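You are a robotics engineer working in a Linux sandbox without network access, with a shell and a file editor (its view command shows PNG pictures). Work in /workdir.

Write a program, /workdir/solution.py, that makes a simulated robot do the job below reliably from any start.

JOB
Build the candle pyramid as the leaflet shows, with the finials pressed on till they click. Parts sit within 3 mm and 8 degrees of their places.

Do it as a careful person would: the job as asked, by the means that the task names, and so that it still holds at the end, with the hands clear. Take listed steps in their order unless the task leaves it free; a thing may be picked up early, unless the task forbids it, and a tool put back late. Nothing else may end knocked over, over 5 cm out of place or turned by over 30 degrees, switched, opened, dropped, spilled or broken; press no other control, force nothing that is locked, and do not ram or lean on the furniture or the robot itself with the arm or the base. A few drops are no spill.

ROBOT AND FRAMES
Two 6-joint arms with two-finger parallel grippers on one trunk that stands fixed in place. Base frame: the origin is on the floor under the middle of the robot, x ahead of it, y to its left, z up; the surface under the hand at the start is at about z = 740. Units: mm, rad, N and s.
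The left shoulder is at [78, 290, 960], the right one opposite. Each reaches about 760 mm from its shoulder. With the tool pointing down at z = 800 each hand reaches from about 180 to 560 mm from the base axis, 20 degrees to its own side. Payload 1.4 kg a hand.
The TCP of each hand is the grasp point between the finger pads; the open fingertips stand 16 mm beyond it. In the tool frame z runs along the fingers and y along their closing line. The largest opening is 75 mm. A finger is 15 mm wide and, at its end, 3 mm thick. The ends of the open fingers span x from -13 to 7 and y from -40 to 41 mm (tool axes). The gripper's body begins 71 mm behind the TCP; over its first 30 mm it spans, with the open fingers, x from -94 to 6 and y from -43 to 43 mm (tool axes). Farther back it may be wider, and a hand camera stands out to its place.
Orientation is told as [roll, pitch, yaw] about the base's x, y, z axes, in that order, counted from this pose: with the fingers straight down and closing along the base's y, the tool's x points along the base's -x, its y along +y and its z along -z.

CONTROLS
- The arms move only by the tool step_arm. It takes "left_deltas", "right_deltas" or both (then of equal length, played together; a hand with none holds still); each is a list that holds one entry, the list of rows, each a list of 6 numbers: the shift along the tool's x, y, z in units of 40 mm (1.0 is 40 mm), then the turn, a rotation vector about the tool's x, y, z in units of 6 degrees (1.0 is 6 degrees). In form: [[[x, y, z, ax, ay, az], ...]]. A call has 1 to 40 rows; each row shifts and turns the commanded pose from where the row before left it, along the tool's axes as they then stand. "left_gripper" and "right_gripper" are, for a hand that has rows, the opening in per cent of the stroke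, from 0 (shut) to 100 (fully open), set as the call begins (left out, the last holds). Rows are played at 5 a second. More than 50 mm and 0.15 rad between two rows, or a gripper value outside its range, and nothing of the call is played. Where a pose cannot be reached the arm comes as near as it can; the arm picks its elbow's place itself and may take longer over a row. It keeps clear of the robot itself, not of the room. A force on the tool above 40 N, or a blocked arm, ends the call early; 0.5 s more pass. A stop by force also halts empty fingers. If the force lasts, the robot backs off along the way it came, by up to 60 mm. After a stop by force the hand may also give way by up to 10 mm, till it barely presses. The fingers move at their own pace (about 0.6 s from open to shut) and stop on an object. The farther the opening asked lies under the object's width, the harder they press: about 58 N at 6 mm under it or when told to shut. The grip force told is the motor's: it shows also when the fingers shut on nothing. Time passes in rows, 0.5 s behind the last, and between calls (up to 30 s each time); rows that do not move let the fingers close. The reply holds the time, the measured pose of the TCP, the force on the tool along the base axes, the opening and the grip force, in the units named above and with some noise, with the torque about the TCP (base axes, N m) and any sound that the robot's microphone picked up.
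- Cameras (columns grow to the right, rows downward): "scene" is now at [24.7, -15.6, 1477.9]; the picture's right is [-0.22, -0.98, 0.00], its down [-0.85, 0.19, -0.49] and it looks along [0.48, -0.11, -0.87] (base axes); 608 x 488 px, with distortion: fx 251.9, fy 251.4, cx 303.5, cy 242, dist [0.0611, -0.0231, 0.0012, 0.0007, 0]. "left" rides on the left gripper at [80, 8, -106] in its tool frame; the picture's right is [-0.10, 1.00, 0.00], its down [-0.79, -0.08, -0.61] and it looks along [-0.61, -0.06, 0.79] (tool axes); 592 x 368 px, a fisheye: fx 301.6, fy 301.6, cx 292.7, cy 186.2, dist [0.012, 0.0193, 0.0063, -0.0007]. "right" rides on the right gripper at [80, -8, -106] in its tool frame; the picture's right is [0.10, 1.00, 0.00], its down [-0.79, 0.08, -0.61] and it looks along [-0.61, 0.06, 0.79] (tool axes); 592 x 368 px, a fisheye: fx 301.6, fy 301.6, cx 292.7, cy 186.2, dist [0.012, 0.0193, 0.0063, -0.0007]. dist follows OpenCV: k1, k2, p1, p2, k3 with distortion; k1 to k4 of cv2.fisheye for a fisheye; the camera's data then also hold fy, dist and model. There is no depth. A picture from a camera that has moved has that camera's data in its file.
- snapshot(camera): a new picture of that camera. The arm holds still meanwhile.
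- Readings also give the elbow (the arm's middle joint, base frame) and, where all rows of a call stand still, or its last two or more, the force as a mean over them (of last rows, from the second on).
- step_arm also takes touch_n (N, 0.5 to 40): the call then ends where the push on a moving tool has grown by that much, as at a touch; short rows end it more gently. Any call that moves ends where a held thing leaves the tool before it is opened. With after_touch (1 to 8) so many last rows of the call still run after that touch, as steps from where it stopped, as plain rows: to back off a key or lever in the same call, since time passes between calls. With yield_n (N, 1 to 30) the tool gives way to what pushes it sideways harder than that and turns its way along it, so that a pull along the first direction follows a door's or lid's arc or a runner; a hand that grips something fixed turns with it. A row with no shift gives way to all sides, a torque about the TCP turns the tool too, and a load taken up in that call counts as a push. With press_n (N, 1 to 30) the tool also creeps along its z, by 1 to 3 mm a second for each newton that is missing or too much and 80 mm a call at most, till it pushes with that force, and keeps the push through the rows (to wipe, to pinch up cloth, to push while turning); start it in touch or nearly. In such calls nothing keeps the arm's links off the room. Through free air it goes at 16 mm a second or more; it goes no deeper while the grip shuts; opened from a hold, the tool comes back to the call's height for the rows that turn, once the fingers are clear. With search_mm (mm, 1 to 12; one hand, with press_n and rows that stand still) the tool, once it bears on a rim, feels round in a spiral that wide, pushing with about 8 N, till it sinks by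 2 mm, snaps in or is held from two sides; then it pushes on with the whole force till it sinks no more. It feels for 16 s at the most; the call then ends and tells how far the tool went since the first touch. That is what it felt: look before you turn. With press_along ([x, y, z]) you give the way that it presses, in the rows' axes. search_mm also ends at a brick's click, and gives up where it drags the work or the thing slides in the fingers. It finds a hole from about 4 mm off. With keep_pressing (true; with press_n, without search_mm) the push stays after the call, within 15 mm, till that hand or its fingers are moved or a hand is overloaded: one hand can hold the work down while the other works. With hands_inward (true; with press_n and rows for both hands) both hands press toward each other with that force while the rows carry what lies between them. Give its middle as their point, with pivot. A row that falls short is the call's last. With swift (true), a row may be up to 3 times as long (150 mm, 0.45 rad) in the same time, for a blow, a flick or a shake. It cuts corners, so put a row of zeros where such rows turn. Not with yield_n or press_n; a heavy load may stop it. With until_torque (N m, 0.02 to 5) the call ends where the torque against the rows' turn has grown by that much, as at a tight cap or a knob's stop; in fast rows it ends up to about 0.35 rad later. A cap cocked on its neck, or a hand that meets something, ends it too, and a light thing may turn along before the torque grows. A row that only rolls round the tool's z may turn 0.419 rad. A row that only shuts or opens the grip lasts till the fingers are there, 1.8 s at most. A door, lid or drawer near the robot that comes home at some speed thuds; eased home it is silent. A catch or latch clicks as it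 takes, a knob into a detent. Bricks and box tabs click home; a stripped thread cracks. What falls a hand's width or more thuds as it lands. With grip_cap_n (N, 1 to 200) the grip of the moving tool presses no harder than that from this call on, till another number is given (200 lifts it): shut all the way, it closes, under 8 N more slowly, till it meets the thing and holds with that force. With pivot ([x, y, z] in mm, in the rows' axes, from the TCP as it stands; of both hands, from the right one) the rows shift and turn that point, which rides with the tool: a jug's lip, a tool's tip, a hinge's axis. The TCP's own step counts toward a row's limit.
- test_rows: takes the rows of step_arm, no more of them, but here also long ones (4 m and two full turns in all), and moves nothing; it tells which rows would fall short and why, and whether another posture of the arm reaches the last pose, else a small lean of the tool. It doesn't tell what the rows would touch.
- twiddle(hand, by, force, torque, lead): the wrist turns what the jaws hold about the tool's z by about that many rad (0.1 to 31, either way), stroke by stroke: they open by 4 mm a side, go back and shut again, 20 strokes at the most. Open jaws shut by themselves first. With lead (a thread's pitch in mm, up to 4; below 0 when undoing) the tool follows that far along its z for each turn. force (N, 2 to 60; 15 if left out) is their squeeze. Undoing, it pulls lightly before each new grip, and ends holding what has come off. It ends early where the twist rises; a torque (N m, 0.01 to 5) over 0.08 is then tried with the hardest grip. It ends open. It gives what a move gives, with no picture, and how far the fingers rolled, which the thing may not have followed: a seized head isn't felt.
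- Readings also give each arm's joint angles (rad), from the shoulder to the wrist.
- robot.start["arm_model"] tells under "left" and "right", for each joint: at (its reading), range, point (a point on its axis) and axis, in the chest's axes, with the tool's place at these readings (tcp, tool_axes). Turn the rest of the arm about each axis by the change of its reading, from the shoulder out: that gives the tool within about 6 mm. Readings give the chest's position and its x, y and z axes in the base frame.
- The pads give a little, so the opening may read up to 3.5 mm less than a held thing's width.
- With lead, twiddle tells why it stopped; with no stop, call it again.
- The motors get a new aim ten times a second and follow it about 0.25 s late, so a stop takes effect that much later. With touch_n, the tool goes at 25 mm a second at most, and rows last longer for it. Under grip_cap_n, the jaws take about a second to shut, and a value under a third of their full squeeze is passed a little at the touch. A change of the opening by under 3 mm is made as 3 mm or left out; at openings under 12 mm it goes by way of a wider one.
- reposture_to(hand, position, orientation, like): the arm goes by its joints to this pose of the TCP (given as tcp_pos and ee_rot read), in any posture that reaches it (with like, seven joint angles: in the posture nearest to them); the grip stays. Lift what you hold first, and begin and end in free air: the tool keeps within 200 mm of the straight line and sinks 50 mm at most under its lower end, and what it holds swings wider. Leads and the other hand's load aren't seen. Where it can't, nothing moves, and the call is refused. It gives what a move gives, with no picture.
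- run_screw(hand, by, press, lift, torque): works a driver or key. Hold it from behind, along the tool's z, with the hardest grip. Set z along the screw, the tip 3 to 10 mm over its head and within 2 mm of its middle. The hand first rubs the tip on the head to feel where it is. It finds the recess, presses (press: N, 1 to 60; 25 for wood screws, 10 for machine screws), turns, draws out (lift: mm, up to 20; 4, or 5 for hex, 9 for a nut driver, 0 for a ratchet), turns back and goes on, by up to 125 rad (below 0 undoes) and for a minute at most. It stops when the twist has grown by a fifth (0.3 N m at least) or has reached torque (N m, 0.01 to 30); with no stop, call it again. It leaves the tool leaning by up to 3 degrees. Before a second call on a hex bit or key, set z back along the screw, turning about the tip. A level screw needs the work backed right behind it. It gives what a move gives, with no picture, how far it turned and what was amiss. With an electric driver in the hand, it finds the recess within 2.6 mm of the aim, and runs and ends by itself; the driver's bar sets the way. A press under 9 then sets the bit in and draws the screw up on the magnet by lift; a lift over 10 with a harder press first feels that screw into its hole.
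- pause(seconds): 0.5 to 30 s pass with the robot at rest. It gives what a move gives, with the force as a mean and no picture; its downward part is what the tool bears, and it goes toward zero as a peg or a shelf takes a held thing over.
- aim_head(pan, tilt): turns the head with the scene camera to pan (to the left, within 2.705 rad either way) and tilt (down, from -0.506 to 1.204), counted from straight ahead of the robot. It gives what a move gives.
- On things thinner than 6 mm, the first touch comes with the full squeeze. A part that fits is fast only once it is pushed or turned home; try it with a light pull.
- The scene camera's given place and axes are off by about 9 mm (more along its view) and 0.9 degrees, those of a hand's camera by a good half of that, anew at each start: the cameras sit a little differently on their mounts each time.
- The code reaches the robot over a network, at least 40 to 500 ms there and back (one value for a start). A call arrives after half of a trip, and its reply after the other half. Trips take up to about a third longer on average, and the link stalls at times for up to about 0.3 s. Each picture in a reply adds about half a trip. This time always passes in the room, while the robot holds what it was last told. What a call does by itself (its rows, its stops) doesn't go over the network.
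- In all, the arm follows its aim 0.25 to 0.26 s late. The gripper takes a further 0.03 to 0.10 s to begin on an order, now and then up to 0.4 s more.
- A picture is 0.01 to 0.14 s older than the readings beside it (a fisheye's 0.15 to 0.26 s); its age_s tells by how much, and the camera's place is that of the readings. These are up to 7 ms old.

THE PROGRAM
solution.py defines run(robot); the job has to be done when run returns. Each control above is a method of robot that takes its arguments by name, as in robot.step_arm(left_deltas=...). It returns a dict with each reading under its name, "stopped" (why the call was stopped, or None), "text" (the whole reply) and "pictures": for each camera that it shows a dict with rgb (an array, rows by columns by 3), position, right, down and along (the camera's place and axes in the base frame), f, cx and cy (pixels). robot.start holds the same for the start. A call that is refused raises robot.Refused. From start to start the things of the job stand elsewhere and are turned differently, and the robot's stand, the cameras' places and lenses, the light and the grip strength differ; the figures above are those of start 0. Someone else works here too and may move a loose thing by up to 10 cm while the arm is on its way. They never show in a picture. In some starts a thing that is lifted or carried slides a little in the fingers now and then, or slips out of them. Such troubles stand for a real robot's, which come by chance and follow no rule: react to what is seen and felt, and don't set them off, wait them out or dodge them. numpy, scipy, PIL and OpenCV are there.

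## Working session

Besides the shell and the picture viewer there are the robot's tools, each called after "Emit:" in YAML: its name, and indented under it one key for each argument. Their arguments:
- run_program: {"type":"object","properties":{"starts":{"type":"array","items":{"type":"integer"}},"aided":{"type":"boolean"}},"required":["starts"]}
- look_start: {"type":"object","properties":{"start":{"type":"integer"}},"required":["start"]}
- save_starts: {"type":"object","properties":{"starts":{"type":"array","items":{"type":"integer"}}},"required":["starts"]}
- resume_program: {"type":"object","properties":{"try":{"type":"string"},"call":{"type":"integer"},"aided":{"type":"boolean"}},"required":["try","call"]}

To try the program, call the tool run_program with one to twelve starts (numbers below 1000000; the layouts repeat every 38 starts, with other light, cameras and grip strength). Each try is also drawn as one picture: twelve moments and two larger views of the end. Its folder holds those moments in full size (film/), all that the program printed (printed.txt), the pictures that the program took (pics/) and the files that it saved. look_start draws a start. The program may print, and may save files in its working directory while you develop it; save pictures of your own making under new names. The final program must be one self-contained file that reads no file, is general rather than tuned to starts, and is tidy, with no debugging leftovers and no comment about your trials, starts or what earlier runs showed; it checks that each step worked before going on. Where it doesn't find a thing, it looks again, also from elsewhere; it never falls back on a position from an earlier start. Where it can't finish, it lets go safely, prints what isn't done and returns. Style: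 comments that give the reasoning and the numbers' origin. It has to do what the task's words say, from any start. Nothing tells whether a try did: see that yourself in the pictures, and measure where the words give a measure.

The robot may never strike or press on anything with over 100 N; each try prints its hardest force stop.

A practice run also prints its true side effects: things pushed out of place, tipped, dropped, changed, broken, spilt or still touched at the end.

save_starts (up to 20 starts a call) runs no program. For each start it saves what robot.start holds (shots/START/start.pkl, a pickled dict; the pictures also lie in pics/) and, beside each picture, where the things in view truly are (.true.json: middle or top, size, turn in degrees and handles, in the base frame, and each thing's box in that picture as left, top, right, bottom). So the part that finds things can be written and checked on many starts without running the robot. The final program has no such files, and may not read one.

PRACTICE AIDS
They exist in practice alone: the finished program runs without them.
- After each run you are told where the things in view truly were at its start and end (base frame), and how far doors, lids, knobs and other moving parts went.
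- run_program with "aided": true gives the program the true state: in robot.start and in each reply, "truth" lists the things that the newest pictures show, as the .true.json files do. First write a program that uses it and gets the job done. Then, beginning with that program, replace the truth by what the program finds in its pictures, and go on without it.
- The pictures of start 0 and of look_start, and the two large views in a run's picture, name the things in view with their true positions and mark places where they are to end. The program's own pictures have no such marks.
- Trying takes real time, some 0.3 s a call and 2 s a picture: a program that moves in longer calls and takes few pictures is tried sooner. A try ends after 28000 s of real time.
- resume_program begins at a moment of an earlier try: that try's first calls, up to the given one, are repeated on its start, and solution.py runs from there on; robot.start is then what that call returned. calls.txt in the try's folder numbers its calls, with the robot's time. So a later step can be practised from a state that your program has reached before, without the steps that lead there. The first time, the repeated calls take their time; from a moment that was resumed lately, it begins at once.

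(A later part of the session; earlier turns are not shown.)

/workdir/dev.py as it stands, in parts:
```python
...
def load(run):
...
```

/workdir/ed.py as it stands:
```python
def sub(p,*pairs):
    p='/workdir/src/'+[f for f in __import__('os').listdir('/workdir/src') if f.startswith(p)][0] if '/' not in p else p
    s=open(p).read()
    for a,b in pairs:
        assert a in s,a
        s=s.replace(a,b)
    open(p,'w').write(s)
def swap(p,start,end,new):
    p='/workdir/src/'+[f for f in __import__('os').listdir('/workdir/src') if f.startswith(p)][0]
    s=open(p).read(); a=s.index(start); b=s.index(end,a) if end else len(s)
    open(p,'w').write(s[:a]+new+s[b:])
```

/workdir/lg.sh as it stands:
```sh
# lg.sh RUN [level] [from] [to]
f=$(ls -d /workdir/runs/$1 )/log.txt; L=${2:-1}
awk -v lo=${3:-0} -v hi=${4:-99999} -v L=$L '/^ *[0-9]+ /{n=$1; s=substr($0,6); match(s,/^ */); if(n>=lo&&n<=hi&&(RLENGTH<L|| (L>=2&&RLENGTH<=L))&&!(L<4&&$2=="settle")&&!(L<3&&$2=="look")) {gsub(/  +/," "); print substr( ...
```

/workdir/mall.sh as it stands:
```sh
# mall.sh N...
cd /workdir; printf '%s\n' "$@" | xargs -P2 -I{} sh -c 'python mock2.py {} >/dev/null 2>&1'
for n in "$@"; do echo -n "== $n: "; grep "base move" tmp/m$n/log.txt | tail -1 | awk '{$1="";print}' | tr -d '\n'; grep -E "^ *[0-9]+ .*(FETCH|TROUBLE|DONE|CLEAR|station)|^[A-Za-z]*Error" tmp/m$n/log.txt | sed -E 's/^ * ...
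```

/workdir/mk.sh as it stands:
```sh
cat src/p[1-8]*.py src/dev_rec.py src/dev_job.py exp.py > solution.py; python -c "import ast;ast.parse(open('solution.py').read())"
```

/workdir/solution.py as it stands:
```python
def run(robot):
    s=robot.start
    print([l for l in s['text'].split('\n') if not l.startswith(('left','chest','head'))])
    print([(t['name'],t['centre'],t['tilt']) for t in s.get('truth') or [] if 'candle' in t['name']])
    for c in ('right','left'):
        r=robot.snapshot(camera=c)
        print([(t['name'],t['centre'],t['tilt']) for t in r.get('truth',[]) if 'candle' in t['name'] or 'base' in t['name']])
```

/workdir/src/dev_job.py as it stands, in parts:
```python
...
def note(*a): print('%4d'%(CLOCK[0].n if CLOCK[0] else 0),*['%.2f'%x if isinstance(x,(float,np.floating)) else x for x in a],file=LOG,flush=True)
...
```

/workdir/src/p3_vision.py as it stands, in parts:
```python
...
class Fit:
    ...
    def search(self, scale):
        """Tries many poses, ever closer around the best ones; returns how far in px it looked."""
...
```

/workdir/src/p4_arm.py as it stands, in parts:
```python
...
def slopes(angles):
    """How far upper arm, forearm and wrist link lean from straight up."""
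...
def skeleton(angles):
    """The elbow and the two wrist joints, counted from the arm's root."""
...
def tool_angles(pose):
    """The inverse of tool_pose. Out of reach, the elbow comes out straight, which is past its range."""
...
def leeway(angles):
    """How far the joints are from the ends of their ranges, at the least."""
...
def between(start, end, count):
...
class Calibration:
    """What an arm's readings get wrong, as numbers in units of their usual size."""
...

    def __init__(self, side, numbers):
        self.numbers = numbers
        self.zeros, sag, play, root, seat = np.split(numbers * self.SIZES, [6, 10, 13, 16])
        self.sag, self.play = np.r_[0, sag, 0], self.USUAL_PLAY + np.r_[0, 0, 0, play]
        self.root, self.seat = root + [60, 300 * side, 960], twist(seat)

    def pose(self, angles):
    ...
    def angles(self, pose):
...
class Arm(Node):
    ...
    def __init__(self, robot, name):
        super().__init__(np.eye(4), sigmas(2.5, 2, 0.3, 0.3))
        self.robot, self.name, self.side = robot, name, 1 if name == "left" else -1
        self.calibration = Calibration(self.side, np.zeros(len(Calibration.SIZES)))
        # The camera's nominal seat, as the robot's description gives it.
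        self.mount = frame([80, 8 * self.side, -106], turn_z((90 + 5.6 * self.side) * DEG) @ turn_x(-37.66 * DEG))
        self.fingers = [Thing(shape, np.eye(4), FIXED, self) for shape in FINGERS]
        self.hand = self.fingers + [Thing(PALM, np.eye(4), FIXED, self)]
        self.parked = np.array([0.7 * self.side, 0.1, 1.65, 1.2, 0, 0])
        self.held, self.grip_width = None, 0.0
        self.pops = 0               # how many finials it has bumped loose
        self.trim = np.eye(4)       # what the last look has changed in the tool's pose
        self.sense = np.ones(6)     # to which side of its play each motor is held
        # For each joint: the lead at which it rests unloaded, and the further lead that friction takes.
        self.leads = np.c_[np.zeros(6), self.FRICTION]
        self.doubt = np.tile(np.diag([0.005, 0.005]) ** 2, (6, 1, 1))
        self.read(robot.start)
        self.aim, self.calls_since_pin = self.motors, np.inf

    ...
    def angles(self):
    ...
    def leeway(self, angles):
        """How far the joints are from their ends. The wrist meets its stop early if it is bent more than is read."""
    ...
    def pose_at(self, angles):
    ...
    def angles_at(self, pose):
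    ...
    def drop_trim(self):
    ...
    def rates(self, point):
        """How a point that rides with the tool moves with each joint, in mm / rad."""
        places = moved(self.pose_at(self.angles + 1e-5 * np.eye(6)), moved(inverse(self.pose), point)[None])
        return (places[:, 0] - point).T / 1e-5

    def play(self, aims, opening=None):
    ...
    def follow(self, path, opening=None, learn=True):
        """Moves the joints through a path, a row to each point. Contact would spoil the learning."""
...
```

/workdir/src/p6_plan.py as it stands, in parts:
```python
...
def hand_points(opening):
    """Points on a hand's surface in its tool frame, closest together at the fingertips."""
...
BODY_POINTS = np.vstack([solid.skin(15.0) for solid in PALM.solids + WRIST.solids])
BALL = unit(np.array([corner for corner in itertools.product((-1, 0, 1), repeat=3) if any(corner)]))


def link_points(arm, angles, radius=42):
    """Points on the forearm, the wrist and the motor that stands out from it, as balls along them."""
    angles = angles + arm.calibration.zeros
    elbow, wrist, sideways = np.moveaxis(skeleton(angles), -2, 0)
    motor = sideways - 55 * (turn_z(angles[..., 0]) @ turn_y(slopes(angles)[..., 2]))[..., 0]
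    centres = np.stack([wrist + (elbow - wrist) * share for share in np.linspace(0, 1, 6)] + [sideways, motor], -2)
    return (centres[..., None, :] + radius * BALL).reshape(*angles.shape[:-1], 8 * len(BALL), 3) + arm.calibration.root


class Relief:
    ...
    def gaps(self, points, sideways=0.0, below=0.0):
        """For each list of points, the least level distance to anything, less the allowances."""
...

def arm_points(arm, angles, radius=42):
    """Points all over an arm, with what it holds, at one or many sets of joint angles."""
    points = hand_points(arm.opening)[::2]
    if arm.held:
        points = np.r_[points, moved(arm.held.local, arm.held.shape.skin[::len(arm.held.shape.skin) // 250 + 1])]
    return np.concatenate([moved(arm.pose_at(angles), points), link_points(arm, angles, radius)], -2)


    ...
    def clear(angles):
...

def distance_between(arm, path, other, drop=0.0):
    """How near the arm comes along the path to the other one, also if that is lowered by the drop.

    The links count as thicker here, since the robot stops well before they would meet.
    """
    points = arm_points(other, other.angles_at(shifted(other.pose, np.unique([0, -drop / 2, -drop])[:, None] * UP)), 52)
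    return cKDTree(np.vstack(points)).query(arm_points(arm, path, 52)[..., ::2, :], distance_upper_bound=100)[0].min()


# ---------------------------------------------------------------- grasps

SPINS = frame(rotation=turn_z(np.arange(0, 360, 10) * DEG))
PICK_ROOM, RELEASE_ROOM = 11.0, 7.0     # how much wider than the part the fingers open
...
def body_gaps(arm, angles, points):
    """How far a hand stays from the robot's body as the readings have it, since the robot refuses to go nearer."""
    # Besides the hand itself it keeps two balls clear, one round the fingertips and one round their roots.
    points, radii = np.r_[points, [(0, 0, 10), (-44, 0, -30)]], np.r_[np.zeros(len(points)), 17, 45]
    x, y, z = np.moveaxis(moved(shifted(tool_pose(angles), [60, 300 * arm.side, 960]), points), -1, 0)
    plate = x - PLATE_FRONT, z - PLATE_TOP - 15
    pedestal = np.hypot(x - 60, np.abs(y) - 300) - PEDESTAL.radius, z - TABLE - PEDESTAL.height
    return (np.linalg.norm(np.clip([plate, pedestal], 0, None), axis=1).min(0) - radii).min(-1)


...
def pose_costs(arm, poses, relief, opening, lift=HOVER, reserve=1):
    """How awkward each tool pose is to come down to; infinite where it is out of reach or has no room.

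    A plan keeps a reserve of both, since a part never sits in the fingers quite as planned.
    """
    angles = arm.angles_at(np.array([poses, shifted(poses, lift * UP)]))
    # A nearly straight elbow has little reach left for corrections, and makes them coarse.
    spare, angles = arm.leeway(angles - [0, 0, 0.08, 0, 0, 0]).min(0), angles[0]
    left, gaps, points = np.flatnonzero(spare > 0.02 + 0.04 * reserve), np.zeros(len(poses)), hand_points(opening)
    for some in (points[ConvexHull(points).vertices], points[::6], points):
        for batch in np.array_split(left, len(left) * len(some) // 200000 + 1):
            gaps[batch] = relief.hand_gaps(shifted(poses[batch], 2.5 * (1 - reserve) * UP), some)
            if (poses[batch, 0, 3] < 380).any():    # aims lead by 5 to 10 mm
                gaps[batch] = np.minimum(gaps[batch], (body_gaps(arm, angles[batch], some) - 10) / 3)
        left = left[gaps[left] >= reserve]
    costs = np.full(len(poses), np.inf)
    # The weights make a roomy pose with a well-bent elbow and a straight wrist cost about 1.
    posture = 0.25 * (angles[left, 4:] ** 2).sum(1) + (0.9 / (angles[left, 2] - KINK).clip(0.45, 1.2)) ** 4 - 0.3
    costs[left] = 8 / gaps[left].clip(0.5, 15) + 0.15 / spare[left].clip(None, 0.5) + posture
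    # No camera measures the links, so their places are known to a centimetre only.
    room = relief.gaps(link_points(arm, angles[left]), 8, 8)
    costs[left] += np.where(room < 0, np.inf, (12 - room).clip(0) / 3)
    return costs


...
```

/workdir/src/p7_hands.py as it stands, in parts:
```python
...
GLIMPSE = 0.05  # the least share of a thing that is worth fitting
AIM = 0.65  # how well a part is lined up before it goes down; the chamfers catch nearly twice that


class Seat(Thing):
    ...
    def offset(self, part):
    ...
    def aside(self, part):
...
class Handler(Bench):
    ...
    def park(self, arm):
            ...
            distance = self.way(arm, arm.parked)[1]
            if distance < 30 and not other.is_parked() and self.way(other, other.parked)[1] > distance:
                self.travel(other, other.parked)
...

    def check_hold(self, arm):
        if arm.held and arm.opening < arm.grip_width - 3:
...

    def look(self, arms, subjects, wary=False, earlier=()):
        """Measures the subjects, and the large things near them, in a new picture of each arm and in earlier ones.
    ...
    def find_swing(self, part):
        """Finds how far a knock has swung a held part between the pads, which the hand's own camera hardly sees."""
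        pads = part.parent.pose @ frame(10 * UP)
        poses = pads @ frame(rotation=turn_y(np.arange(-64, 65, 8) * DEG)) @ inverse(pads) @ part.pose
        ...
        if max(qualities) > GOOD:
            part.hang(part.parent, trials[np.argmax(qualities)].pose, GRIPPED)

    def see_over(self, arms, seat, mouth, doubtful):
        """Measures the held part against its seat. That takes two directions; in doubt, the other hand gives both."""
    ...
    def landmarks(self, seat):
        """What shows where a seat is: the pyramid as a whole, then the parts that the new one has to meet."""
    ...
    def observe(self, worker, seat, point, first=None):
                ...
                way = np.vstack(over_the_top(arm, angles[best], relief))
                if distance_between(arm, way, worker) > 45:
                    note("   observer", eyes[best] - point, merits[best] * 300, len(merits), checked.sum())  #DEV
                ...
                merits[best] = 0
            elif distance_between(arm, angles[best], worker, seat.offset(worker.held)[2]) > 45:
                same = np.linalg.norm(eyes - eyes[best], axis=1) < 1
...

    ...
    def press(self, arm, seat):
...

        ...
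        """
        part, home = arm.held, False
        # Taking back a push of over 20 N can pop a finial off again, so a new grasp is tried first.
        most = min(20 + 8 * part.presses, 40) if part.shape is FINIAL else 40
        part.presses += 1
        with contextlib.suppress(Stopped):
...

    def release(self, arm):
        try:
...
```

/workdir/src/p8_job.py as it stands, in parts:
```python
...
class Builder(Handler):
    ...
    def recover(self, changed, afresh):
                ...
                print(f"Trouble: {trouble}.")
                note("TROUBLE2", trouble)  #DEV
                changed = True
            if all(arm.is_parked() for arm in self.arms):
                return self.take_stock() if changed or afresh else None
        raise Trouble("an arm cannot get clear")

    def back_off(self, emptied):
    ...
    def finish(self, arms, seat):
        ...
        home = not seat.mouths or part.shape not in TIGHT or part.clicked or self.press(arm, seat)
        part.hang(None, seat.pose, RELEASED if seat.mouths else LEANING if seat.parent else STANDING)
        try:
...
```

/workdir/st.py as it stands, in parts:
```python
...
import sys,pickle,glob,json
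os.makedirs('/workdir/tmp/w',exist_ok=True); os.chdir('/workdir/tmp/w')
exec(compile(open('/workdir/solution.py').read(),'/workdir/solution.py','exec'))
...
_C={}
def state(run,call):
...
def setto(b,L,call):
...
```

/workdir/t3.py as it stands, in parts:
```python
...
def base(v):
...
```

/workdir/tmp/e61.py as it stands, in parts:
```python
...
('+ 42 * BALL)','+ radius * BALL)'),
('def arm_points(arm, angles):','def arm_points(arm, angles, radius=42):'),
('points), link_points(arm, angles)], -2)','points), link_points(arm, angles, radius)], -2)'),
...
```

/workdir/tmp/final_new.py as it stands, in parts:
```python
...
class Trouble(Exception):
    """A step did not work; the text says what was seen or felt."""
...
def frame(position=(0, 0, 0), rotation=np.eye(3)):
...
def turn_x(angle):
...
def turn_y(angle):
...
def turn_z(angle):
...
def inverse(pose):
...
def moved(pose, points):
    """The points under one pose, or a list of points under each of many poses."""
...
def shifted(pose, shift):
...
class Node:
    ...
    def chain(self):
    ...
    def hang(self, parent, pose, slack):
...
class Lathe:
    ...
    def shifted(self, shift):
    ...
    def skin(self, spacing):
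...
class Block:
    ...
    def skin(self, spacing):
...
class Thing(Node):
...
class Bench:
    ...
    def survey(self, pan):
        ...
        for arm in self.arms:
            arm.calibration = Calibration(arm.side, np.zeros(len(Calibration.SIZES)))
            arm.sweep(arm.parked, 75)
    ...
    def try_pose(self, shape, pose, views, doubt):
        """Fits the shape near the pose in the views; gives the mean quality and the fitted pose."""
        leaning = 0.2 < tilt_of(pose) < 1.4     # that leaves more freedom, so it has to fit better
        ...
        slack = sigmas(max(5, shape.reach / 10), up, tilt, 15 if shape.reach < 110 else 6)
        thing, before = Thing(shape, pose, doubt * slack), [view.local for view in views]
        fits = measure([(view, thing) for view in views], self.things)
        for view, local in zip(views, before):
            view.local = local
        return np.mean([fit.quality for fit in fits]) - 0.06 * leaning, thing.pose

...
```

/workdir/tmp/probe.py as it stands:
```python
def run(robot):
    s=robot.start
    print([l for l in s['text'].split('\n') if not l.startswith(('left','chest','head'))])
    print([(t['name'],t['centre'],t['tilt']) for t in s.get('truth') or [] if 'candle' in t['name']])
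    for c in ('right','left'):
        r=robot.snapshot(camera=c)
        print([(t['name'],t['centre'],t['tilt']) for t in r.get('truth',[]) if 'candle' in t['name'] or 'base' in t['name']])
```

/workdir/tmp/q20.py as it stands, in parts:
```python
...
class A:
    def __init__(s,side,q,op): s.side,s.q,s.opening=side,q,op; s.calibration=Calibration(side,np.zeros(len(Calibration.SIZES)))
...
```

```bash
cd /workdir && cat > tmp/e67.py <<'E'
import sys; sys.path.insert(0,'/workdir')
from ed import *
sub('p4',
('''    def __init__(self, side, numbers):
        self.numbers''','''    def __init__(self, side, numbers=0 * SIZES):
        self.numbers'''),
('Calibration(self.side, np.zeros(len(Calibration.SIZES)))','Calibration(self.side)'),
('''        places = moved(self.pose_at(self.angles + 1e-5 * np.eye(6)), moved(inverse(self.pose), point)[None])
        return (places[:, 0] - point).T / 1e-5
''','''        places = moved(self.pose_at(self.angles + 1e-5 * np.eye(7, 6)), moved(inverse(self.pose), point)[None])[:, 0]
        return (places[:6] - places[6]).T / 1e-5
'''))
sub('p5',
('Calibration(arm.side, np.zeros(len(Calibration.SIZES)))','Calibration(arm.side)'),
('''        """Fits the shape near the pose in the views; gives the mean quality and the fitted pose."""''',
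 '''        """Fits the shape near the pose, leaving the views as they are; gives the mean quality and the fitted pose."""'''),
('''        thing, before = Thing(shape, pose, doubt * slack), [view.local for view in views]
''','''        thing = Thing(shape, pose, doubt * slack)
        before = {node: node.local for view in views for node in view.chain()}
'''),
('''        for view, local in zip(views, before):
            view.local = local
''','''        for node, local in before.items():
            node.local = local
'''))
sub('p6',
('''if any(corner)]))

''','''if any(corner)]))
# Besides a hand itself the robot keeps two balls clear, one round the fingertips and one round their roots.
GUARD_CENTRES, GUARD_RADII = np.array([(0, 0, 10), (-44, 0, -30)]), np.array([17, 45])

'''),
('def link_points(arm, angles, radius=42):','def link_points(calibration, angles, radius=42):'),
('    angles = angles + arm.calibration.zeros\n','    angles = angles + calibration.zeros\n'),
('8 * len(BALL), 3) + arm.calibration.root','8 * len(BALL), 3) + calibration.root'),
('def arm_points(arm, angles, radius=42):','def arm_points(arm, angles):'),
('link_points(arm, angles, radius)], -2)','link_points(arm.calibration, angles)], -2)'),
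('link_points(arm, angles[left])','link_points(arm.calibration, angles[left])'),
('''    # Besides the hand itself it keeps two balls clear, one round the fingertips and one round their roots.
    points, radii = np.r_[points, [(0, 0, 10), (-44, 0, -30)]], np.r_[np.zeros(len(points)), 17, 45]
''','''    points, radii = np.r_[points, GUARD_CENTRES], np.r_[np.zeros(len(points)), GUARD_RADII]
'''))
swap('p6','def distance_between(','\n\n# ---------------------------------------------------------------- grasps','''def guarded_points(arm, angles):
    """Points on an arm as its readings have it. The links count as thicker: the robot stops well before they meet."""
    read = Calibration(arm.side)
    points = np.vstack([hand_points(arm.opening)[::2], *(GUARD_CENTRES[:, None] + GUARD_RADII[:, None, None] * BALL)])
    return np.concatenate([moved(read.pose(angles), points), link_points(read, angles, 52)], -2)


def distance_between(arm, path, other, drop=0.0):
    """How near the arm comes along the path to the other one, also if that is lowered by the drop.

    The robot goes by its readings, which can put the two hands 40 mm nearer than they are, so both count.
    """
    others = other.angles_at(shifted(other.pose, np.unique([0, -drop / 2, -drop])[:, None] * UP))
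    return min(cKDTree(np.vstack(points(other, others))).query(points(arm, path), distance_upper_bound=60)[0].min()
               for points in (arm_points, guarded_points))
''')
sub('p7',
('''    def check_hold(self, arm):''','''    def draw_back(self, arm):
        """Shifts a hand that is near the other arm by 40 mm, the way that gains most distance from the start."""
        other = self.other(arm)
        if distance_between(arm, arm.angles, other) < APART:
            goals = arm.angles_at(shifted(arm.pose, 40 * BALL[BALL[:, 2] >= 0]))
            relief, ways = self.relief(), [between(arm.angles, goal, 4) for goal in goals[arm.leeway(goals) > 0]]
            ways = [way for way in ways if relief.gaps(arm_points(arm, way), below=8.0).min() >= 8]
            if ways:
                arm.follow(max(ways, key=lambda way: distance_between(arm, way, other)), learn=False)

    def check_hold(self, arm):'''),
('distance_between(arm, way, worker) > 45','distance_between(arm, way, worker) > APART'),
('seat.offset(worker.held)[2]) > 45','seat.offset(worker.held)[2]) > APART'),
('''the chamfers catch nearly twice that
''','''the chamfers catch nearly twice that
APART = 42  # how far the arms keep from each other; from about 25 on the robot refuses rows
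'''))
sub('p8',
('''                note("TROUBLE2", trouble)  #DEV
                changed = True
''','''                note("TROUBLE2", trouble)  #DEV
                changed = True
                for arm in self.arms:
                    with contextlib.suppress(Trouble):
                        self.draw_back(arm)
'''))
E
python tmp/e67.py && bash mk.sh && cat > tmp/q22.py <<'E'
exec(open('/workdir/st.py').read())
for d in sorted(glob.glob('/workdir/runs/046_*')):
    run=d.split('/')[-1]; b,L=state(run,200); D=[]
    for a in b.arms: a.held=None
    for i in range(100,len(L)):
        if L[i][0]=='snapshot' and L[i-1][0]=='snapshot' and i%2:
            setto(b,L,i); D.append(min(60,distance_between(b.arms[0],b.arms[0].angles,b.arms[1])))
    D=np.array(D); print(run,len(D),np.sort(D)[:6].round(),(D<42).mean().round(2))
    _C.clear()
E
python tmp/q22.py
```

```text
046_start116 55 [ 4. 17. 17. 20. 21. 24.] 0.36
046_start118 52 [16. 16. 21. 24. 28. 28.] 0.31
046_start119 54 [ 4. 21. 22. 23. 28. 29.] 0.35
046_start123 63 [ 9. 11. 14. 16. 19. 22.] 0.35
046_start124 48 [12. 13. 21. 23. 31. 33.] 0.38
046_start126 46 [ 2.  2. 18. 19. 20. 20.] 0.35
046_start127 60 [11. 12. 22. 27. 29. 30.] 0.2
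046_start129 58 [13. 16. 31. 32. 32. 33.] 0.29
046_start130 60 [ 9.  9. 10. 11. 11. 11.] 0.55
046_start132 50 [32. 33. 33. 34. 34. 36.] 0.26
046_start134 54 [ 5.  8. 11. 19. 21. 24.] 0.44
046_start140 63 [ 5. 22. 26. 28. 29. 30.] 0.25
```

```bash
cd /workdir && cat > tmp/q23.py <<'E'
exec(open('/workdir/st.py').read())
class A:
    def __init__(s,side,q,op): s.side,s.q,s.opening=side,q,op; s.calibration=Calibration(side)
SK=[s.skin(15.) for s in PALM.solids+WRIST.solids]
def groups(a):
    P=a.calibration.pose(a.q); e,w,sw=skeleton(a.q)+a.calibration.root
    motor=sw-55*(turn_z(a.q[0])@turn_y(slopes(a.q)[2]))[:,0]
    F=np.vstack([FINGER_POINTS[::3]*[1,s,1]+[0,s*a.opening/2,0] for s in(-1,1)])
    return {'fing':(moved(P,F),0),'palm':(moved(P,np.r_[SK[0],SK[1]]),0),'neck':(moved(P,SK[2]),0),'cam':(moved(P,np.r_[SK[3],SK[4]]),0),'tip':(moved(P,np.array([[0,0,10.]])),17),'root':(moved(P,np.array([[-44,0,-30.]])),45),
      'fore':(np.linspace(w,e,20),42),'side':(sw[None],42),'motor':(motor[None],42)}
def table(a,b):
    Ga,Gb=groups(a),groups(b); T=np.array([[t.query(q)[0].min()-r-s for q,s in Gb.values()] for t,r in((cKDTree(p),r) for p,r in Ga.values())]); return np.minimum(T,T.T)
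np.set_printoptions(precision=0,suppress=True)
ALL=[]; POSES=[]
arms=None
for d in sorted(glob.glob('/workdir/runs/04[3-6]_*')):
    run=d.split('/')[-1]
    try: b,L=state(run,200)
    except Exception: continue
    last=None
    for i in range(100,len(L)):
        if L[i][0]=='snapshot' and L[i-1][0]=='snapshot':
            setto(b,L,i); q=np.r_[b.arms[0].motors,b.arms[1].motors]
            if last is not None and abs(q-last).max()<0.03: continue
            last=q; As=[A(a.side,a.motors,a.opening) for a in b.arms]; ALL.append(table(*As)); POSES.append(np.r_[q,b.arms[0].opening,b.arms[1].opening])
    _C.clear()
ALL=np.array(ALL); np.savez('/workdir/tmp/pairs.npz',T=ALL,P=POSES)
print(len(ALL),list(groups(As[0]))); print(ALL.min(0)); print(np.sort(ALL,0)[10])
for run,call in(('041_start46',699),('043_start48',489)):
    b,L=state(run,call); print(run,[a.opening for a in b.arms]); print(table(*[A(a.side,a.motors,a.opening) for a in b.arms]).clip(None,99))
As=[]
for f,side,op in(('1223_right',-1,18),('1224_left',1,75)):
    j=json.load(open('/workdir/runs/047_start996/pics/%s.json'%f)); C=frame(j['position'],np.array([j['right'],j['down'],j['along']]).T)
    M=frame([80,8*side,-106],turn_z((90+5.6*side)*DEG)@turn_x(-37.66*DEG)); q=tool_angles(shifted(C@inverse(M),[-60,-300*side,-960])); As.append(A(side,q,op))
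print(table(*As).clip(None,99))
E
python tmp/q23.py
```

```text
1640 ['fing', 'palm', 'neck', 'cam', 'tip', 'root', 'fore', 'side', 'motor']
[[  4.   1.  30.  31.  13. -23.  39.  34.  24.]
 [  1.  16.  39.  41.  26.  -5.  43.  45.  30.]
 [ 30.  39.  85.  76.  59.  29.  88.  80.  72.]
 [ 31.  41.  76. 121.  30.  -4. 114. 108.  78.]
 [ 13.  26.  59.  30.  19.   1.  60.  82.  88.]
 [-23.  -5.  29.  -4.   1. -10.  29.  37.  36.]
 [ 39.  43.  88. 114.  60.  29.  76.  93.  49.]
 [ 34.  45.  80. 108.  82.  37.  93. 102.  61.]
 [ 24.  30.  72.  78.  88.  36.  49.  61.  61.]]
[[ 21.  17.  43.  43.  19.   3.  50.  51.  46.]
 [ 17.  25.  53.  54.  36.   8.  58.  58.  50.]
 [ 43.  53.  97.  91.  66.  35.  98.  99.  85.]
 [ 43.  54.  91. 137.  59.  29. 130. 124. 103.]
 [ 19.  36.  66.  59.  36.  14. 113.  89. 105.]
 [  3.   8.  35.  29.  14.  -0.  67.  47.  54.]
 [ 50.  58.  98. 130. 113.  67. 115. 103.  61.]
 [ 51.  58.  99. 124.  89.  47. 103. 120.  88.]
 [ 46.  50.  85. 103. 105.  54.  61.  88.  89.]]
041_start46 [12.6, 74.9]
[[99. 99. 99. 99. 99. 86. 51. 99. 99.]
 [99. 99. 99. 99. 99. 69. 62. 99. 99.]
 [99. 99. 99. 99. 99. 96. 99. 99. 99.]
 [99. 99. 99. 99. 99. 99. 99. 99. 99.]
 [99. 99. 99. 99. 99. 99. 99. 99. 99.]
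 [86. 69. 96. 99. 99. 90. 85. 99. 99.]
 [51. 62. 99. 99. 99. 85. 99. 92. 46.]
 [99. 99. 99. 99. 99. 99. 92. 99. 99.]
 [99. 99. 99. 99. 99. 99. 46. 99. 99.]]
043_start48 [16.1, 75.0]
[[48. 36. 86. 99. 45. 25. 99. 99. 98.]
 [36. 46. 90. 99. 99. 50. 99. 99. 99.]
 [86. 90. 99. 99. 99. 92. 99. 99. 99.]
 [99. 99. 99. 99. 99. 99. 99. 99. 99.]
 [45. 99. 99. 99. 62. 45. 99. 99. 99.]
 [25. 50. 92. 99. 45. 21. 99. 99. 99.]
 [99. 99. 99. 99. 99. 99. 99. 99. 99.]
 [99. 99. 99. 99. 99. 99. 99. 99. 99.]
 [98. 99. 99. 99. 99. 99. 99. 99. 99.]]
[[20.  7. 49. 31. 43. 28. 53. 51. 11.]
 [ 7. 50. 72. 42. 35. 17. 65. 65. 20.]
 [49. 72. 94. 85. 85. 58. 98. 86. 37.]
 [31. 42. 85. 99. 88. 26. 99. 99. 60.]
 [43. 35. 85. 88. 64. 51. 99. 99. 94.]
 [28. 17. 58. 26. 51. 54. 93. 69. 37.]
 [53. 65. 98. 99. 99. 93. 85. 99. 63.]
 [51. 65. 86. 99. 99. 69. 99. 99. 52.]
 [11. 20. 37. 60. 94. 37. 63. 52. 88.]]
```

```bash
cd /workdir && cat > tmp/e68.py <<'E'
import sys; sys.path.insert(0,'/workdir')
from ed import *
sub('p6',
('''# Besides a hand itself the robot keeps two balls clear, one round the fingertips and one round their roots.
GUARD_CENTRES, GUARD_RADII = np.array([(0, 0, 10), (-44, 0, -30)]), np.array([17, 45])
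''',''),
('''    points, radii = np.r_[points, GUARD_CENTRES], np.r_[np.zeros(len(points)), GUARD_RADII]
''','''    # Besides the hand itself it keeps two balls clear, one round the fingertips and one round their roots.
    points, radii = np.r_[points, [(0, 0, 10), (-44, 0, -30)]], np.r_[np.zeros(len(points)), 17, 45]
'''))
swap('p6','def guarded_points(','\n\n# ---------------------------------------------------------------- grasps','''def guarded_points(arm, angles):
    """Points on an arm as its readings have it. The links count as thicker: the robot stops well before they meet."""
    read = Calibration(arm.side)
    return np.concatenate([moved(read.pose(angles), hand_points(arm.opening)[::2]), link_points(read, angles, 62)], -2)


def distance_between(arm, path, other, drop=0.0):
    """How near the arm comes along the path to the other one, also if that is lowered by the drop.

    The robot refuses rows by its readings, which can put the hands 40 mm nearer than they are,
    so these count as well. They are known exactly, and need 25 mm less of a margin.
    """
    others = other.angles_at(shifted(other.pose, np.unique([0, -drop / 2, -drop])[:, None] * UP))
    true, read = (cKDTree(np.vstack(points(other, others))).query(points(arm, path), distance_upper_bound=80)[0].min()
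                  for points in (arm_points, guarded_points))
    return min(true, read + 25)
''')
sub('p7',('APART = 42  # how far the arms keep from each other; from about 25 on the robot refuses rows','APART = 45  # how far the arms keep from each other: each is known to a centimetre, and sways as much'),
('''            if distance < 30 and not''','''            if distance < APART and not'''))
E
python tmp/e68.py && bash mk.sh && python tmp/q22.py; grep -n "candle" runs/046_start116/log.txt | head -3; bash lg.sh 046_start116 5 640 700 | head -50
```

```text
046_start116 55 [37. 39. 49. 50. 53. 54.] 0.04
046_start118 52 [25. 32. 35. 35. 37. 39.] 0.12
046_start119 54 [26. 26. 29. 35. 36. 37.] 0.15
046_start123 63 [37. 39. 39. 42. 42. 44.] 0.06
046_start124 48 [35. 36. 38. 38. 40. 41.] 0.12
046_start126 46 [13. 21. 46. 46. 48. 49.] 0.04
046_start127 60 [35. 35. 42. 43. 47. 49.] 0.05
046_start129 58 [20. 33. 39. 40. 41. 45.] 0.09
046_start130 60 [37. 39. 41. 41. 41. 41.] 0.13
046_start132 50 [33. 50. 50. 53. 55. 56.] 0.02
046_start134 54 [25. 32. 35. 47. 48. 49.] 0.06
046_start140 63 [44. 46. 48. 49. 49. 52.] 0.0
10:  45   find candle 0.92/0.00@[415, 132, 777] 0.92/0.00@[396, 88, 777] 0.91/0.00@[450, 221, 777] 0.89/0.00@[433, 177, 777] 0.16/0.00@[500, 201, 777]
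417: 646 FETCH candle for [624.71   9.82 760.85] cost 4.98
449: 697 CHECKPOINT candle t=1447 cpu=431 mem=352
 644 look 92 lo98 va89 ba83 pi75 | lo96 va69 ba72 pi73 arm [ 0.2 -0.4 0. ]
 644 RESULT [-0.17 -0.31 0.4 ] 0.23
 644 spin -0.22 [ 0 -4 -4 -5]
 644 fallen tr80 tr74 tr83 tr81 pi89 pi92 pi81 pi75
 646 CHECKPOINT pillar t=1354 cpu=422 mem=352
 646 SPIN 2.69
 646 FETCH candle for [624.71 9.82 760.85] cost 4.98
 646 pick [451.93 222.92 776.79] tilt 0 left 1.62 [ 0.81 -0.3 -0.5 ]
 648 pin left [-1. 0.11 0.11 0.02 -1.64 -0.21] None
 649 settle 0 [0.38 0.38 0.04] [ 0.1 0.3 -0.08]
 651 look 93 wi96 va64 ca90 arm [ 1.1 1.9 -4.1]
 654 settle 3 [-0.23 0.8 -0.57] [-0.06 0.54 -0.09]
 656 look 94 wi85 va67 ca76 arm [-0. -0.9 0. ]
 657 settle 1 [0.92 0.45 0.13] [0.12 0.6 0.23]
 657 at grasp [-0.92 -0.45 -0.13]
 658 opening 13.00 14 [40.74 0.62 36.9 ]
 660 look 95 wi95 va64 ca87 arm [ 0.2 -0.1 0. ]
 660 deliver SEAT [624.72 9.87 793.7 ] 3.42 [ 0.39 -0.75 -0.53]
 662 settle 0 [-0.53 -0.44 0.3 ] [0.21 0.2 0.23]
 671 settle 8 [-0.01 -0.24 1.5 ] [ 0.88 0.61 -0.45]
 671 observer [-232.19 -134.06 224.98] 0.30 211 152
 674 look 96 ba75 ca87 | wi84 va86 ba82 ca94 arm [-1.4 -1.5 -0.7]
 677 settle 3 [-1.18 -0.38 0.39] [ 0.25 -0.29 -0.21]
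 680 settle 2 [ 0.14 -0.12 1.19] [-0.15 -0.4 0.08]
 682 look 97 ba71 ca83 | wi88 ba82 ca83 arm [-0.3 -0.4 0.1]
 682 miss [-0.27 -0.38] h 4.07 [-0.26 -0.41 0. ]
 683 dipped [-0.76 -0.64 -1.21]
 684 dipped [-0.95 -0.82 -0.96]
 686 look 98 ba71 ca82 | wi88 ba81 ca80 arm [ 0.2 0.6 -0. ]
 686 seen [-0.45 -0.31 -0.87]
 687 lowered [ 2.23 -2.06 10.64]
 688 push 4 [-3.67 1.43 2.58]
 689 push 8 [-4.96 3.34 -4.3 ]
 690 push 12 [-6.58 3.87 -6.63]
 696 look 99 ba75 ca92 | va86 wi86 ba82 ca96 arm [-0.8 -0. 1.3]
 696 RESULT [ 0.46 -0.12 -0.04] 0.96
 696 spin 0.12 [ 0 -5 -6 -6]
 696 fallen tr80 tr42 tr77 tr73 pi88 pi89 pi90 pi80 ca95
 697 CHECKPOINT candle t=1447 cpu=431 mem=352
 697 FETCH candle for [ 610.73 -101.07 760.66] cost 2.78
 697 pick [397. 89.16 776.97] tilt 0 right 1.08 [ 0.56 0.66 -0.5 ]
 699 pin left [1.04 0.51 0.03 0.03 0.69 1.73] None
```

```bash
cd /workdir && cat > tmp/e69.py <<'E'
import sys; sys.path.insert(0,'/workdir')
from ed import *
sub('p7',
('''        """Finds how far a knock has swung a held part between the pads, which the hand's own camera hardly sees."""
''','''        """Tells whether it finds how far a held part has swung between the pads, which its own camera hardly sees."""
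'''),
('''            part.hang(part.parent, trials[np.argmax(qualities)].pose, GRIPPED)
''','''            part.hang(part.parent, trials[np.argmax(qualities)].pose, GRIPPED)
        return max(qualities) > GOOD
'''),
('''    def release(self, arm):''','''    def check_entry(self, arms, seat):
        """Raises if a press has only moved the part in the fingers, which the readings take for its going in.

        It has to be seen to be out, since lifting a candle that is fast would lift the base.
        """
        part = arms[0].held
        qualities = self.look(arms, [*self.landmarks(seat), part])[-1]
        shown = self.find_swing(part) if (qualities < 0.6 * GOOD).any() else (qualities > GOOD).any()
        note("  entry", part.shape.name, seat.offset(part), qualities, shown)  #DEV
        if shown and (seat.offset(part)[2] > seat.mouths[-1] - 2.5 or seat.aside(part) > 5):
            raise Trouble(f"the {part.shape.name} has given way in the fingers")

    def release(self, arm):'''))
sub('p8',
('''        part.hang(None, seat.pose, RELEASED if seat.mouths''','''        if seat.mouths and part.shape in (PILLAR, CANDLE):
            self.check_entry(arms, seat)
        part.hang(None, seat.pose, RELEASED if seat.mouths'''))
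E
python tmp/e69.py && bash mk.sh && grep -h -B1 -A0 "push" runs/046_*/log.txt >/dev/null; python - <<'E'
import glob,re
for f in sorted(glob.glob('/workdir/runs/04[46]_*/log.txt')):
    out=[];cur=None
    for l in open(f):
        if 'FETCH' in l: cur='candle' in l; P=[]
        if cur and ' push ' in l: P.append(l.split()[2])
        if cur and ' seen ' in l: s=l.split('seen')[1].strip()
        if cur and 'RESULT' in l: out.append((P or ['-'])[-1])
    print(f.split('/')[-2],out)
E
```

```text
044_start100 ['12', '12', '12', '12']
044_start104 ['12', '12', '12', '12']
044_start107 ['12', '12', '12', '12']
044_start110 ['12', '12', '12', '12']
044_start75 ['12', '12', '12', '12']
044_start76 ['12', '12', '12', '12']
044_start79 ['12', '12', '12', '8']
044_start83 ['12', '12', '12', '12']
044_start84 ['12', '12', '12', '16']
044_start86 []
044_start90 ['12', '12', '12', '12']
044_start98 ['12', '20', '12', '12']
046_start116 ['12', '12', '12', '12']
046_start118 ['12', '12', '12', '12']
046_start119 ['12', '12', '12', '12']
046_start123 ['12', '12', '12', '12']
046_start124 ['12', '12', '12', '12']
046_start126 ['12', '12', '12', '12']
046_start127 ['12', '12', '12', '12']
046_start129 ['12', '12', '12', '12']
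046_start130 ['12', '12', '12', '12']
046_start132 ['12', '16', '12', '12']
046_start134 ['12', '12', '12', '12']
046_start140 ['12', '12', '12', '12']
```

```bash
cd /workdir && python - <<'E'
import glob,re
for r in('044_start84','044_start98','046_start132','044_start79'):
    cur=None
    for l in open('/workdir/runs/%s/log.txt'%r):
        if 'FETCH' in l: cur='candle' in l; P=[]
        if cur and re.search(' push | seen | dipped |deliver|lowered|RESULT|HEARD|miss',l): P.append(' '.join(l.split())[:120])
        if cur and 'RESULT' in l and sum('push' in p for p in P)!=3: print(r,*P,sep='\n  ')
E
```

```text
044_start84
  908 deliver SEAT [ 454.35 -102.4 793.84] 1.22 [ 0.31 0.79 -0.54]
  926 miss [ 0.06 -0.5 ] h 4.83 [-0.55 0.06 -0. ]
  927 dipped [-0.21 -0.21 -1.64]
  928 dipped [-0.06 -0.32 -1.6 ]
  930 seen [ 0.15 -0.18 -1.66]
  931 lowered [1.33 1.95 5.96]
  932 push 4 [ 0.36 -0.14 3.62]
  933 push 8 [-0.76 -0.9 -0.53]
  934 push 12 [-1.81 -1.81 -1.22]
  935 push 16 [-5.24 -2.5 -3.2 ]
  941 RESULT [ 0.25 -0.17 0.04] 1.08
044_start98
  569 deliver SEAT [447.4 200.85 793.62] 1.13 [ 0.28 0.17 -0.95]
  584 miss [-0.74 0.08] h 3.95 [-0.06 0.2 -0. ]
  587 miss [-0.11 0.05] h 4.03 [-0.02 0.16 0. ]
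  588 dipped [-0.83 0.21 -1.43]
  589 dipped [-0.83 0.34 -1.44]
  591 seen [-0.72 0.22 -1.83]
  592 lowered [-0.16 -0.1 4.99]
  593 push 4 [-2.08 -0.48 3.08]
  594 push 8 [-2.61 -0.7 -1.19]
  595 push 12 [-3.2 -0.89 -1.84]
  596 push 16 [-4.2 -1.61 -2.5 ]
  597 push 20 [-7. -1.36 -4.26]
  603 RESULT [ 0.56 0.06 -0.16] 1.39
046_start132
  642 deliver SEAT [444.43 -65.83 793.22] 1.01 [ 0.29 0.57 -0.77]
  660 miss [-0.16 -0.61] h 5.45 [-0.39 -0.24 -0. ]
  661 dipped [-0.49 -0.7 -1.26]
  662 dipped [-0.42 -0.71 -1.33]
  664 seen [-0.39 -0.7 -1.23]
  665 lowered [ 0.4 -0.04 9.46]
  666 push 4 [-7.98 -3.13 2.59]
  667 push 8 [-8.35 -4.26 -1.01]
  668 push 12 [-9.26 -6.25 -1.98]
  669 push 16 [-12.69 -7.93 -4.32]
  675 RESULT [ 0.88 0.35 -0.29] 2.05
044_start79
  660 deliver SEAT [366.9 -79.59 794.67] 0.91 [ 0.73 0.2 -0.66]
  675 miss [-1.38 0.55] h 5.46 [ 0.35 0.19 -0. ]
  678 miss [0.19 0.04] h 6.76 [-0.16 -0.3 0. ]
  679 dipped [-0.31 -0.35 -1.54]
  680 dipped [-0.21 -0.34 -1.82]
  682 seen [-0.24 -0.22 -1.82]
  683 lowered [ 0.66 -0.5 3.84]
  684 push 4 [-4.47 -2.78 -0.6 ]
  685 push 8 [-6.27 -2.77 -2.13]
  686 HEARD None None row 4: the arm would meet the robot's body; short by 3.0 mm and 0.017 rad)
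  692 RESULT [ 0.76 0.59 -0.16] 1.99
```

```bash
cd /workdir && python - <<'E'
from ed import *
sub('p7',('''        # Taking back a push of over 20 N can pop a finial off again, so a new grasp is tried first.
        most = min(20 + 8 * part.presses, 40) if part.shape is FINIAL else 40
''','''        # Taking back a push of over 20 N can pop a part off again, so a new grasp is tried first.
        most = min(20 + 8 * part.presses, 40)
'''))
E
cp tmp/probe.py solution.py
```

```text
(no output)
```

Emit:
resume_program:
  try: "047_start1011"
  call: 647
  aided: true

```text
start 1011: the program ran to its end; ended at 1334 s after 2 calls; force stops 0; side effects: py candle3 is still touched; picture: runs/054_start1011/film.png
truly, at the start (base frame, mm): pyramid base middle [595.0, 60.0, 755.0], turned -90.0 degrees; maple turntable middle [485.0, -185.0, 753.0], turned -90.0 degrees; cherry crown middle [655.0, -136.0, 752.0], turned -100.0 degrees; fan shaft middle [408.0, -84.0, 825.0], turned -90.0 degrees; vane wheel middle [627.0, 271.0, 763.0], turned -91.0 degrees; maple pillar middle [477.0, 358.0, 822.0], turned -103.0 degrees; turned tree middle [353.0, 107.0, 767.0], turned 113.0 degrees; red candle middle [425.0, 370.0, 780.0], turned -103.0 degrees; maple pillar middle [467.0, 311.0, 822.0], turned -103.0 degrees; turned tree middle [358.0, 21.0, 767.0], turned 40.0 degrees; red candle middle [414.0, 323.0, 780.0], turned -103.0 degrees; maple pillar middle [456.0, 264.0, 822.0], turned -103.0 degrees; turned tree middle [505.0, -109.0, 767.0], turned -123.0 degrees; red candle middle [404.0, 276.0, 780.0], turned -103.0 degrees; maple pillar middle [446.0, 217.0, 822.0], turned -103.0 degrees; turned tree middle [599.0, -245.0, 767.0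], turned 167.0 degrees
truly, at the end (base frame, mm): pyramid base middle [591.0, 56.0, 755.0], turned -47.0 degrees; maple turntable middle [591.0, 56.0, 776.0], turned -48.0 degrees; cherry crown middle [655.0, -136.0, 752.0], turned -100.0 degrees; fan shaft middle [408.0, -84.0, 825.0], turned -90.0 degrees; vane wheel middle [627.0, 271.0, 763.0], turned -91.0 degrees; maple pillar middle [533.0, 58.0, 818.0], turned -144.0 degrees; turned tree middle [611.0, 34.0, 791.0], turned 126.0 degrees; red candle middle [650.0, 110.0, 796.0], turned -153.0 degrees; maple pillar middle [589.0, -2.0, 818.0], turned -128.0 degrees; turned tree middle [570.0, 78.0, 791.0], turned 23.0 degrees; red candle middle [414.0, 323.0, 780.0], turned -103.0 degrees; maple pillar middle [593.0, 114.0, 818.0], turned -119.0 degrees; turned tree middle [569.0, 35.0, 791.0], turned -132.0 degrees; red candle middle [404.0, 276.0, 780.0], turned -103.0 degrees; maple pillar middle [649.0, 54.0, 818.0], turned -113.0 degrees; turned tree middle [613.0, 76.0, 791.0], turned -158.0 degrees
['time_s: 1333.2', 'right_tcp_pos: [642.4, -6.3, 826.2]', 'right_ee_rot: [0.037, -1.079, 1.052]', 'right_wrist_force: [2.4, 1.2, -0.9]', 'right_ft_torque: [-0.11, 0.09, -0.09]', 'right_opening: 13.0', 'right_finger_force: 58.2', 'right_joint angles: [0.333, 1.131, 0.0, 1.025, 0.052, 0.918, -0.403]', 'right_elbow: [304.9, -214.8, 1072.9]', "right joints allow a turn about the tool's z of: [2.443, -1.571]"]
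[('red candle', [650.0, 110.0, 796.0], 0), ('red candle', [414.0, 323.0, 780.0], 0), ('red candle', [404.0, 276.0, 780.0], 0)]
[('pyramid base', [591.0, 56.0, 755.0], 0), ('red candle', [650.0, 110.0, 796.0], 0), ('red candle', [414.0, 323.0, 780.0], 0), ('red candle', [404.0, 276.0, 780.0], 0)]
[('pyramid base', [591.0, 56.0, 755.0], 0), ('red candle', [650.0, 110.0, 796.0], 0), ('red candle', [414.0, 323.0, 780.0], 0), ('red candle', [404.0, 276.0, 780.0], 0)]
```

```bash
cd /workdir; ls runs/054_start1011/pics; python - <<'E'
import cv2,glob,numpy as np,json
F=sorted(glob.glob('/workdir/runs/054_start1011/pics/*.png'))[-2:]
print(F)
ims=[cv2.resize(cv2.imread(f)[0:260,160:560],None,fx=2,fy=2,interpolation=cv2.INTER_CUBIC) for f in F]
cv2.imwrite('/workdir/tmp/a.png',(255*(np.hstack(ims)/255.)**.75).astype(np.uint8))
for f in glob.glob('/workdir/runs/054_start1011/pics/*.true.json'): print(open(f).read()[:100])
E
```

```text
699_right.json
699_right.png
700_left.json
700_left.png
['/workdir/runs/054_start1011/pics/699_right.png', '/workdir/runs/054_start1011/pics/700_left.png']
```

View /workdir/tmp/a.png

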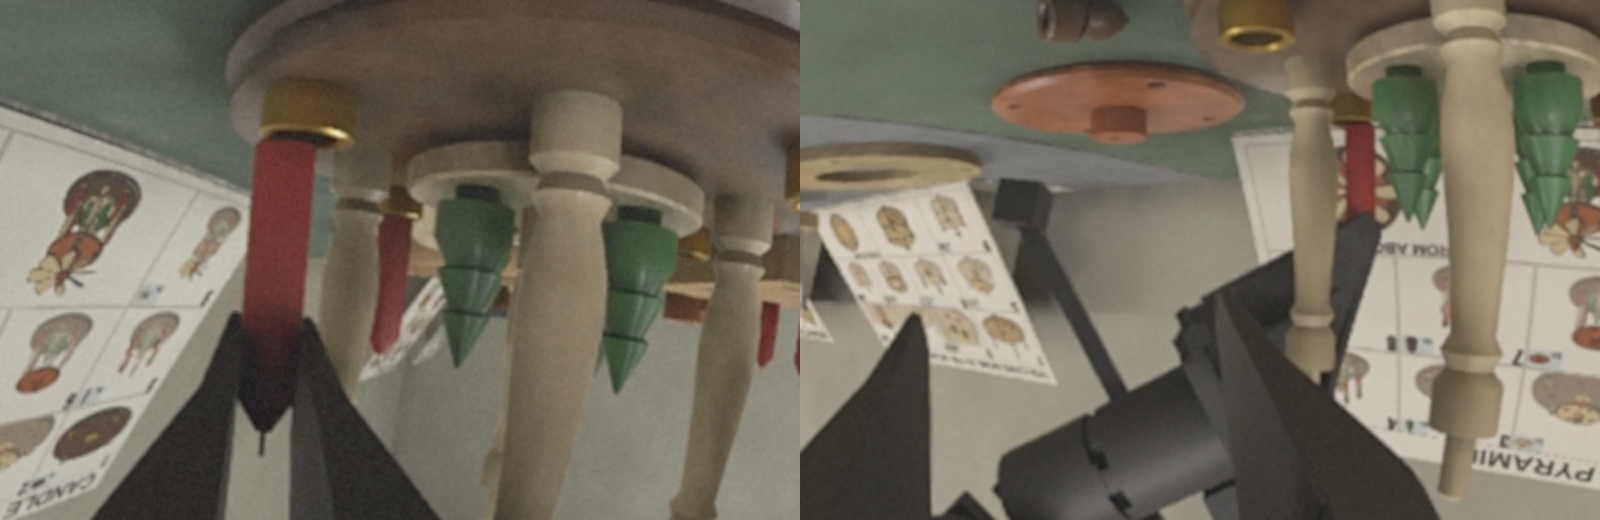

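```bash
cd /workdir && python - <<'E'
from ed import *
sub('p7',('''        """Raises if a press has only moved the part in the fingers, which the readings take for its going in.
''','''        """Raises if a pressed part has skidded onto the rim or in the fingers. The readings sink then as well.
'''),('has given way in the fingers','has missed its hole'))
E
bash mk.sh && cat > tmp/q24.py <<'E'
exec(open('/workdir/st.py').read())
b,L=state('046_start116',1000)
for a,(f,side,op) in zip(b.arms,(('1224_left',1,75),('1223_right',-1,18))):
    j=json.load(open('/workdir/runs/047_start996/pics/%s.json'%f)); C=frame(j['position'],np.array([j['right'],j['down'],j['along']]).T)
    M=frame([80,8*side,-106],turn_z((90+5.6*side)*DEG)@turn_x(-37.66*DEG)); a.motors=tool_angles(shifted(C@inverse(M),[-60,-300*side,-960])); a.opening=op; a.held=None
    a.calibration=Calibration(side); a.drop_trim()
for a in b.arms:
    o=b.other(a); print(a.name,distance_between(a,a.angles,o))
    a.follow=lambda way,**k: print('  to',a.pose_at(way[-1])[:3,3]-a.place,[round(distance_between(a,q,o)) for q in way])
    b.draw_back(a); way,d=b.way(a,a.parked); print('  park',d,[len(w) for w in way],[round(distance_between(a,q,o)) for q in np.vstack(way)[:5]])
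E
python tmp/q24.py; time bash mall.sh 3 31
```

```text
left 4.421950859079636
  to [28.28 28.28 -0.  ] [14, 22, 29, 38]
  park 4.421950859079636 [1, 33, 1] [4, 12, 23, 33, 40]
right 4.421950859079566
  to [-28.28 -28.28   0.  ] [13, 21, 29, 38]
  park 2.7349500064033245 [1, 36, 1] [4, 6, 3, 8, 3]
== 3: tu1 tr1 tr2 tr2 tr21 pi1 TROUBLE the pillar has missed its hole RuntimeError: stop cpu=72 mem=318
== 31:  base move base [0. 0. 0.] -42.00 3.98 4.42tu2 tr3 tr2 tr2 tr2 pi2 TROUBLE the pillar has missed its hole RuntimeError: stop cpu=100 mem=324
real	1m44.973s
user	3m0.318s
sys	0m0.920s
```

```bash
cd /workdir && tail -22 tmp/m3/log.txt | grep -E "^ *[0-9]+ " | cut -c1-150; grep -n "press" mock2.py
```

```text
(no output)
```

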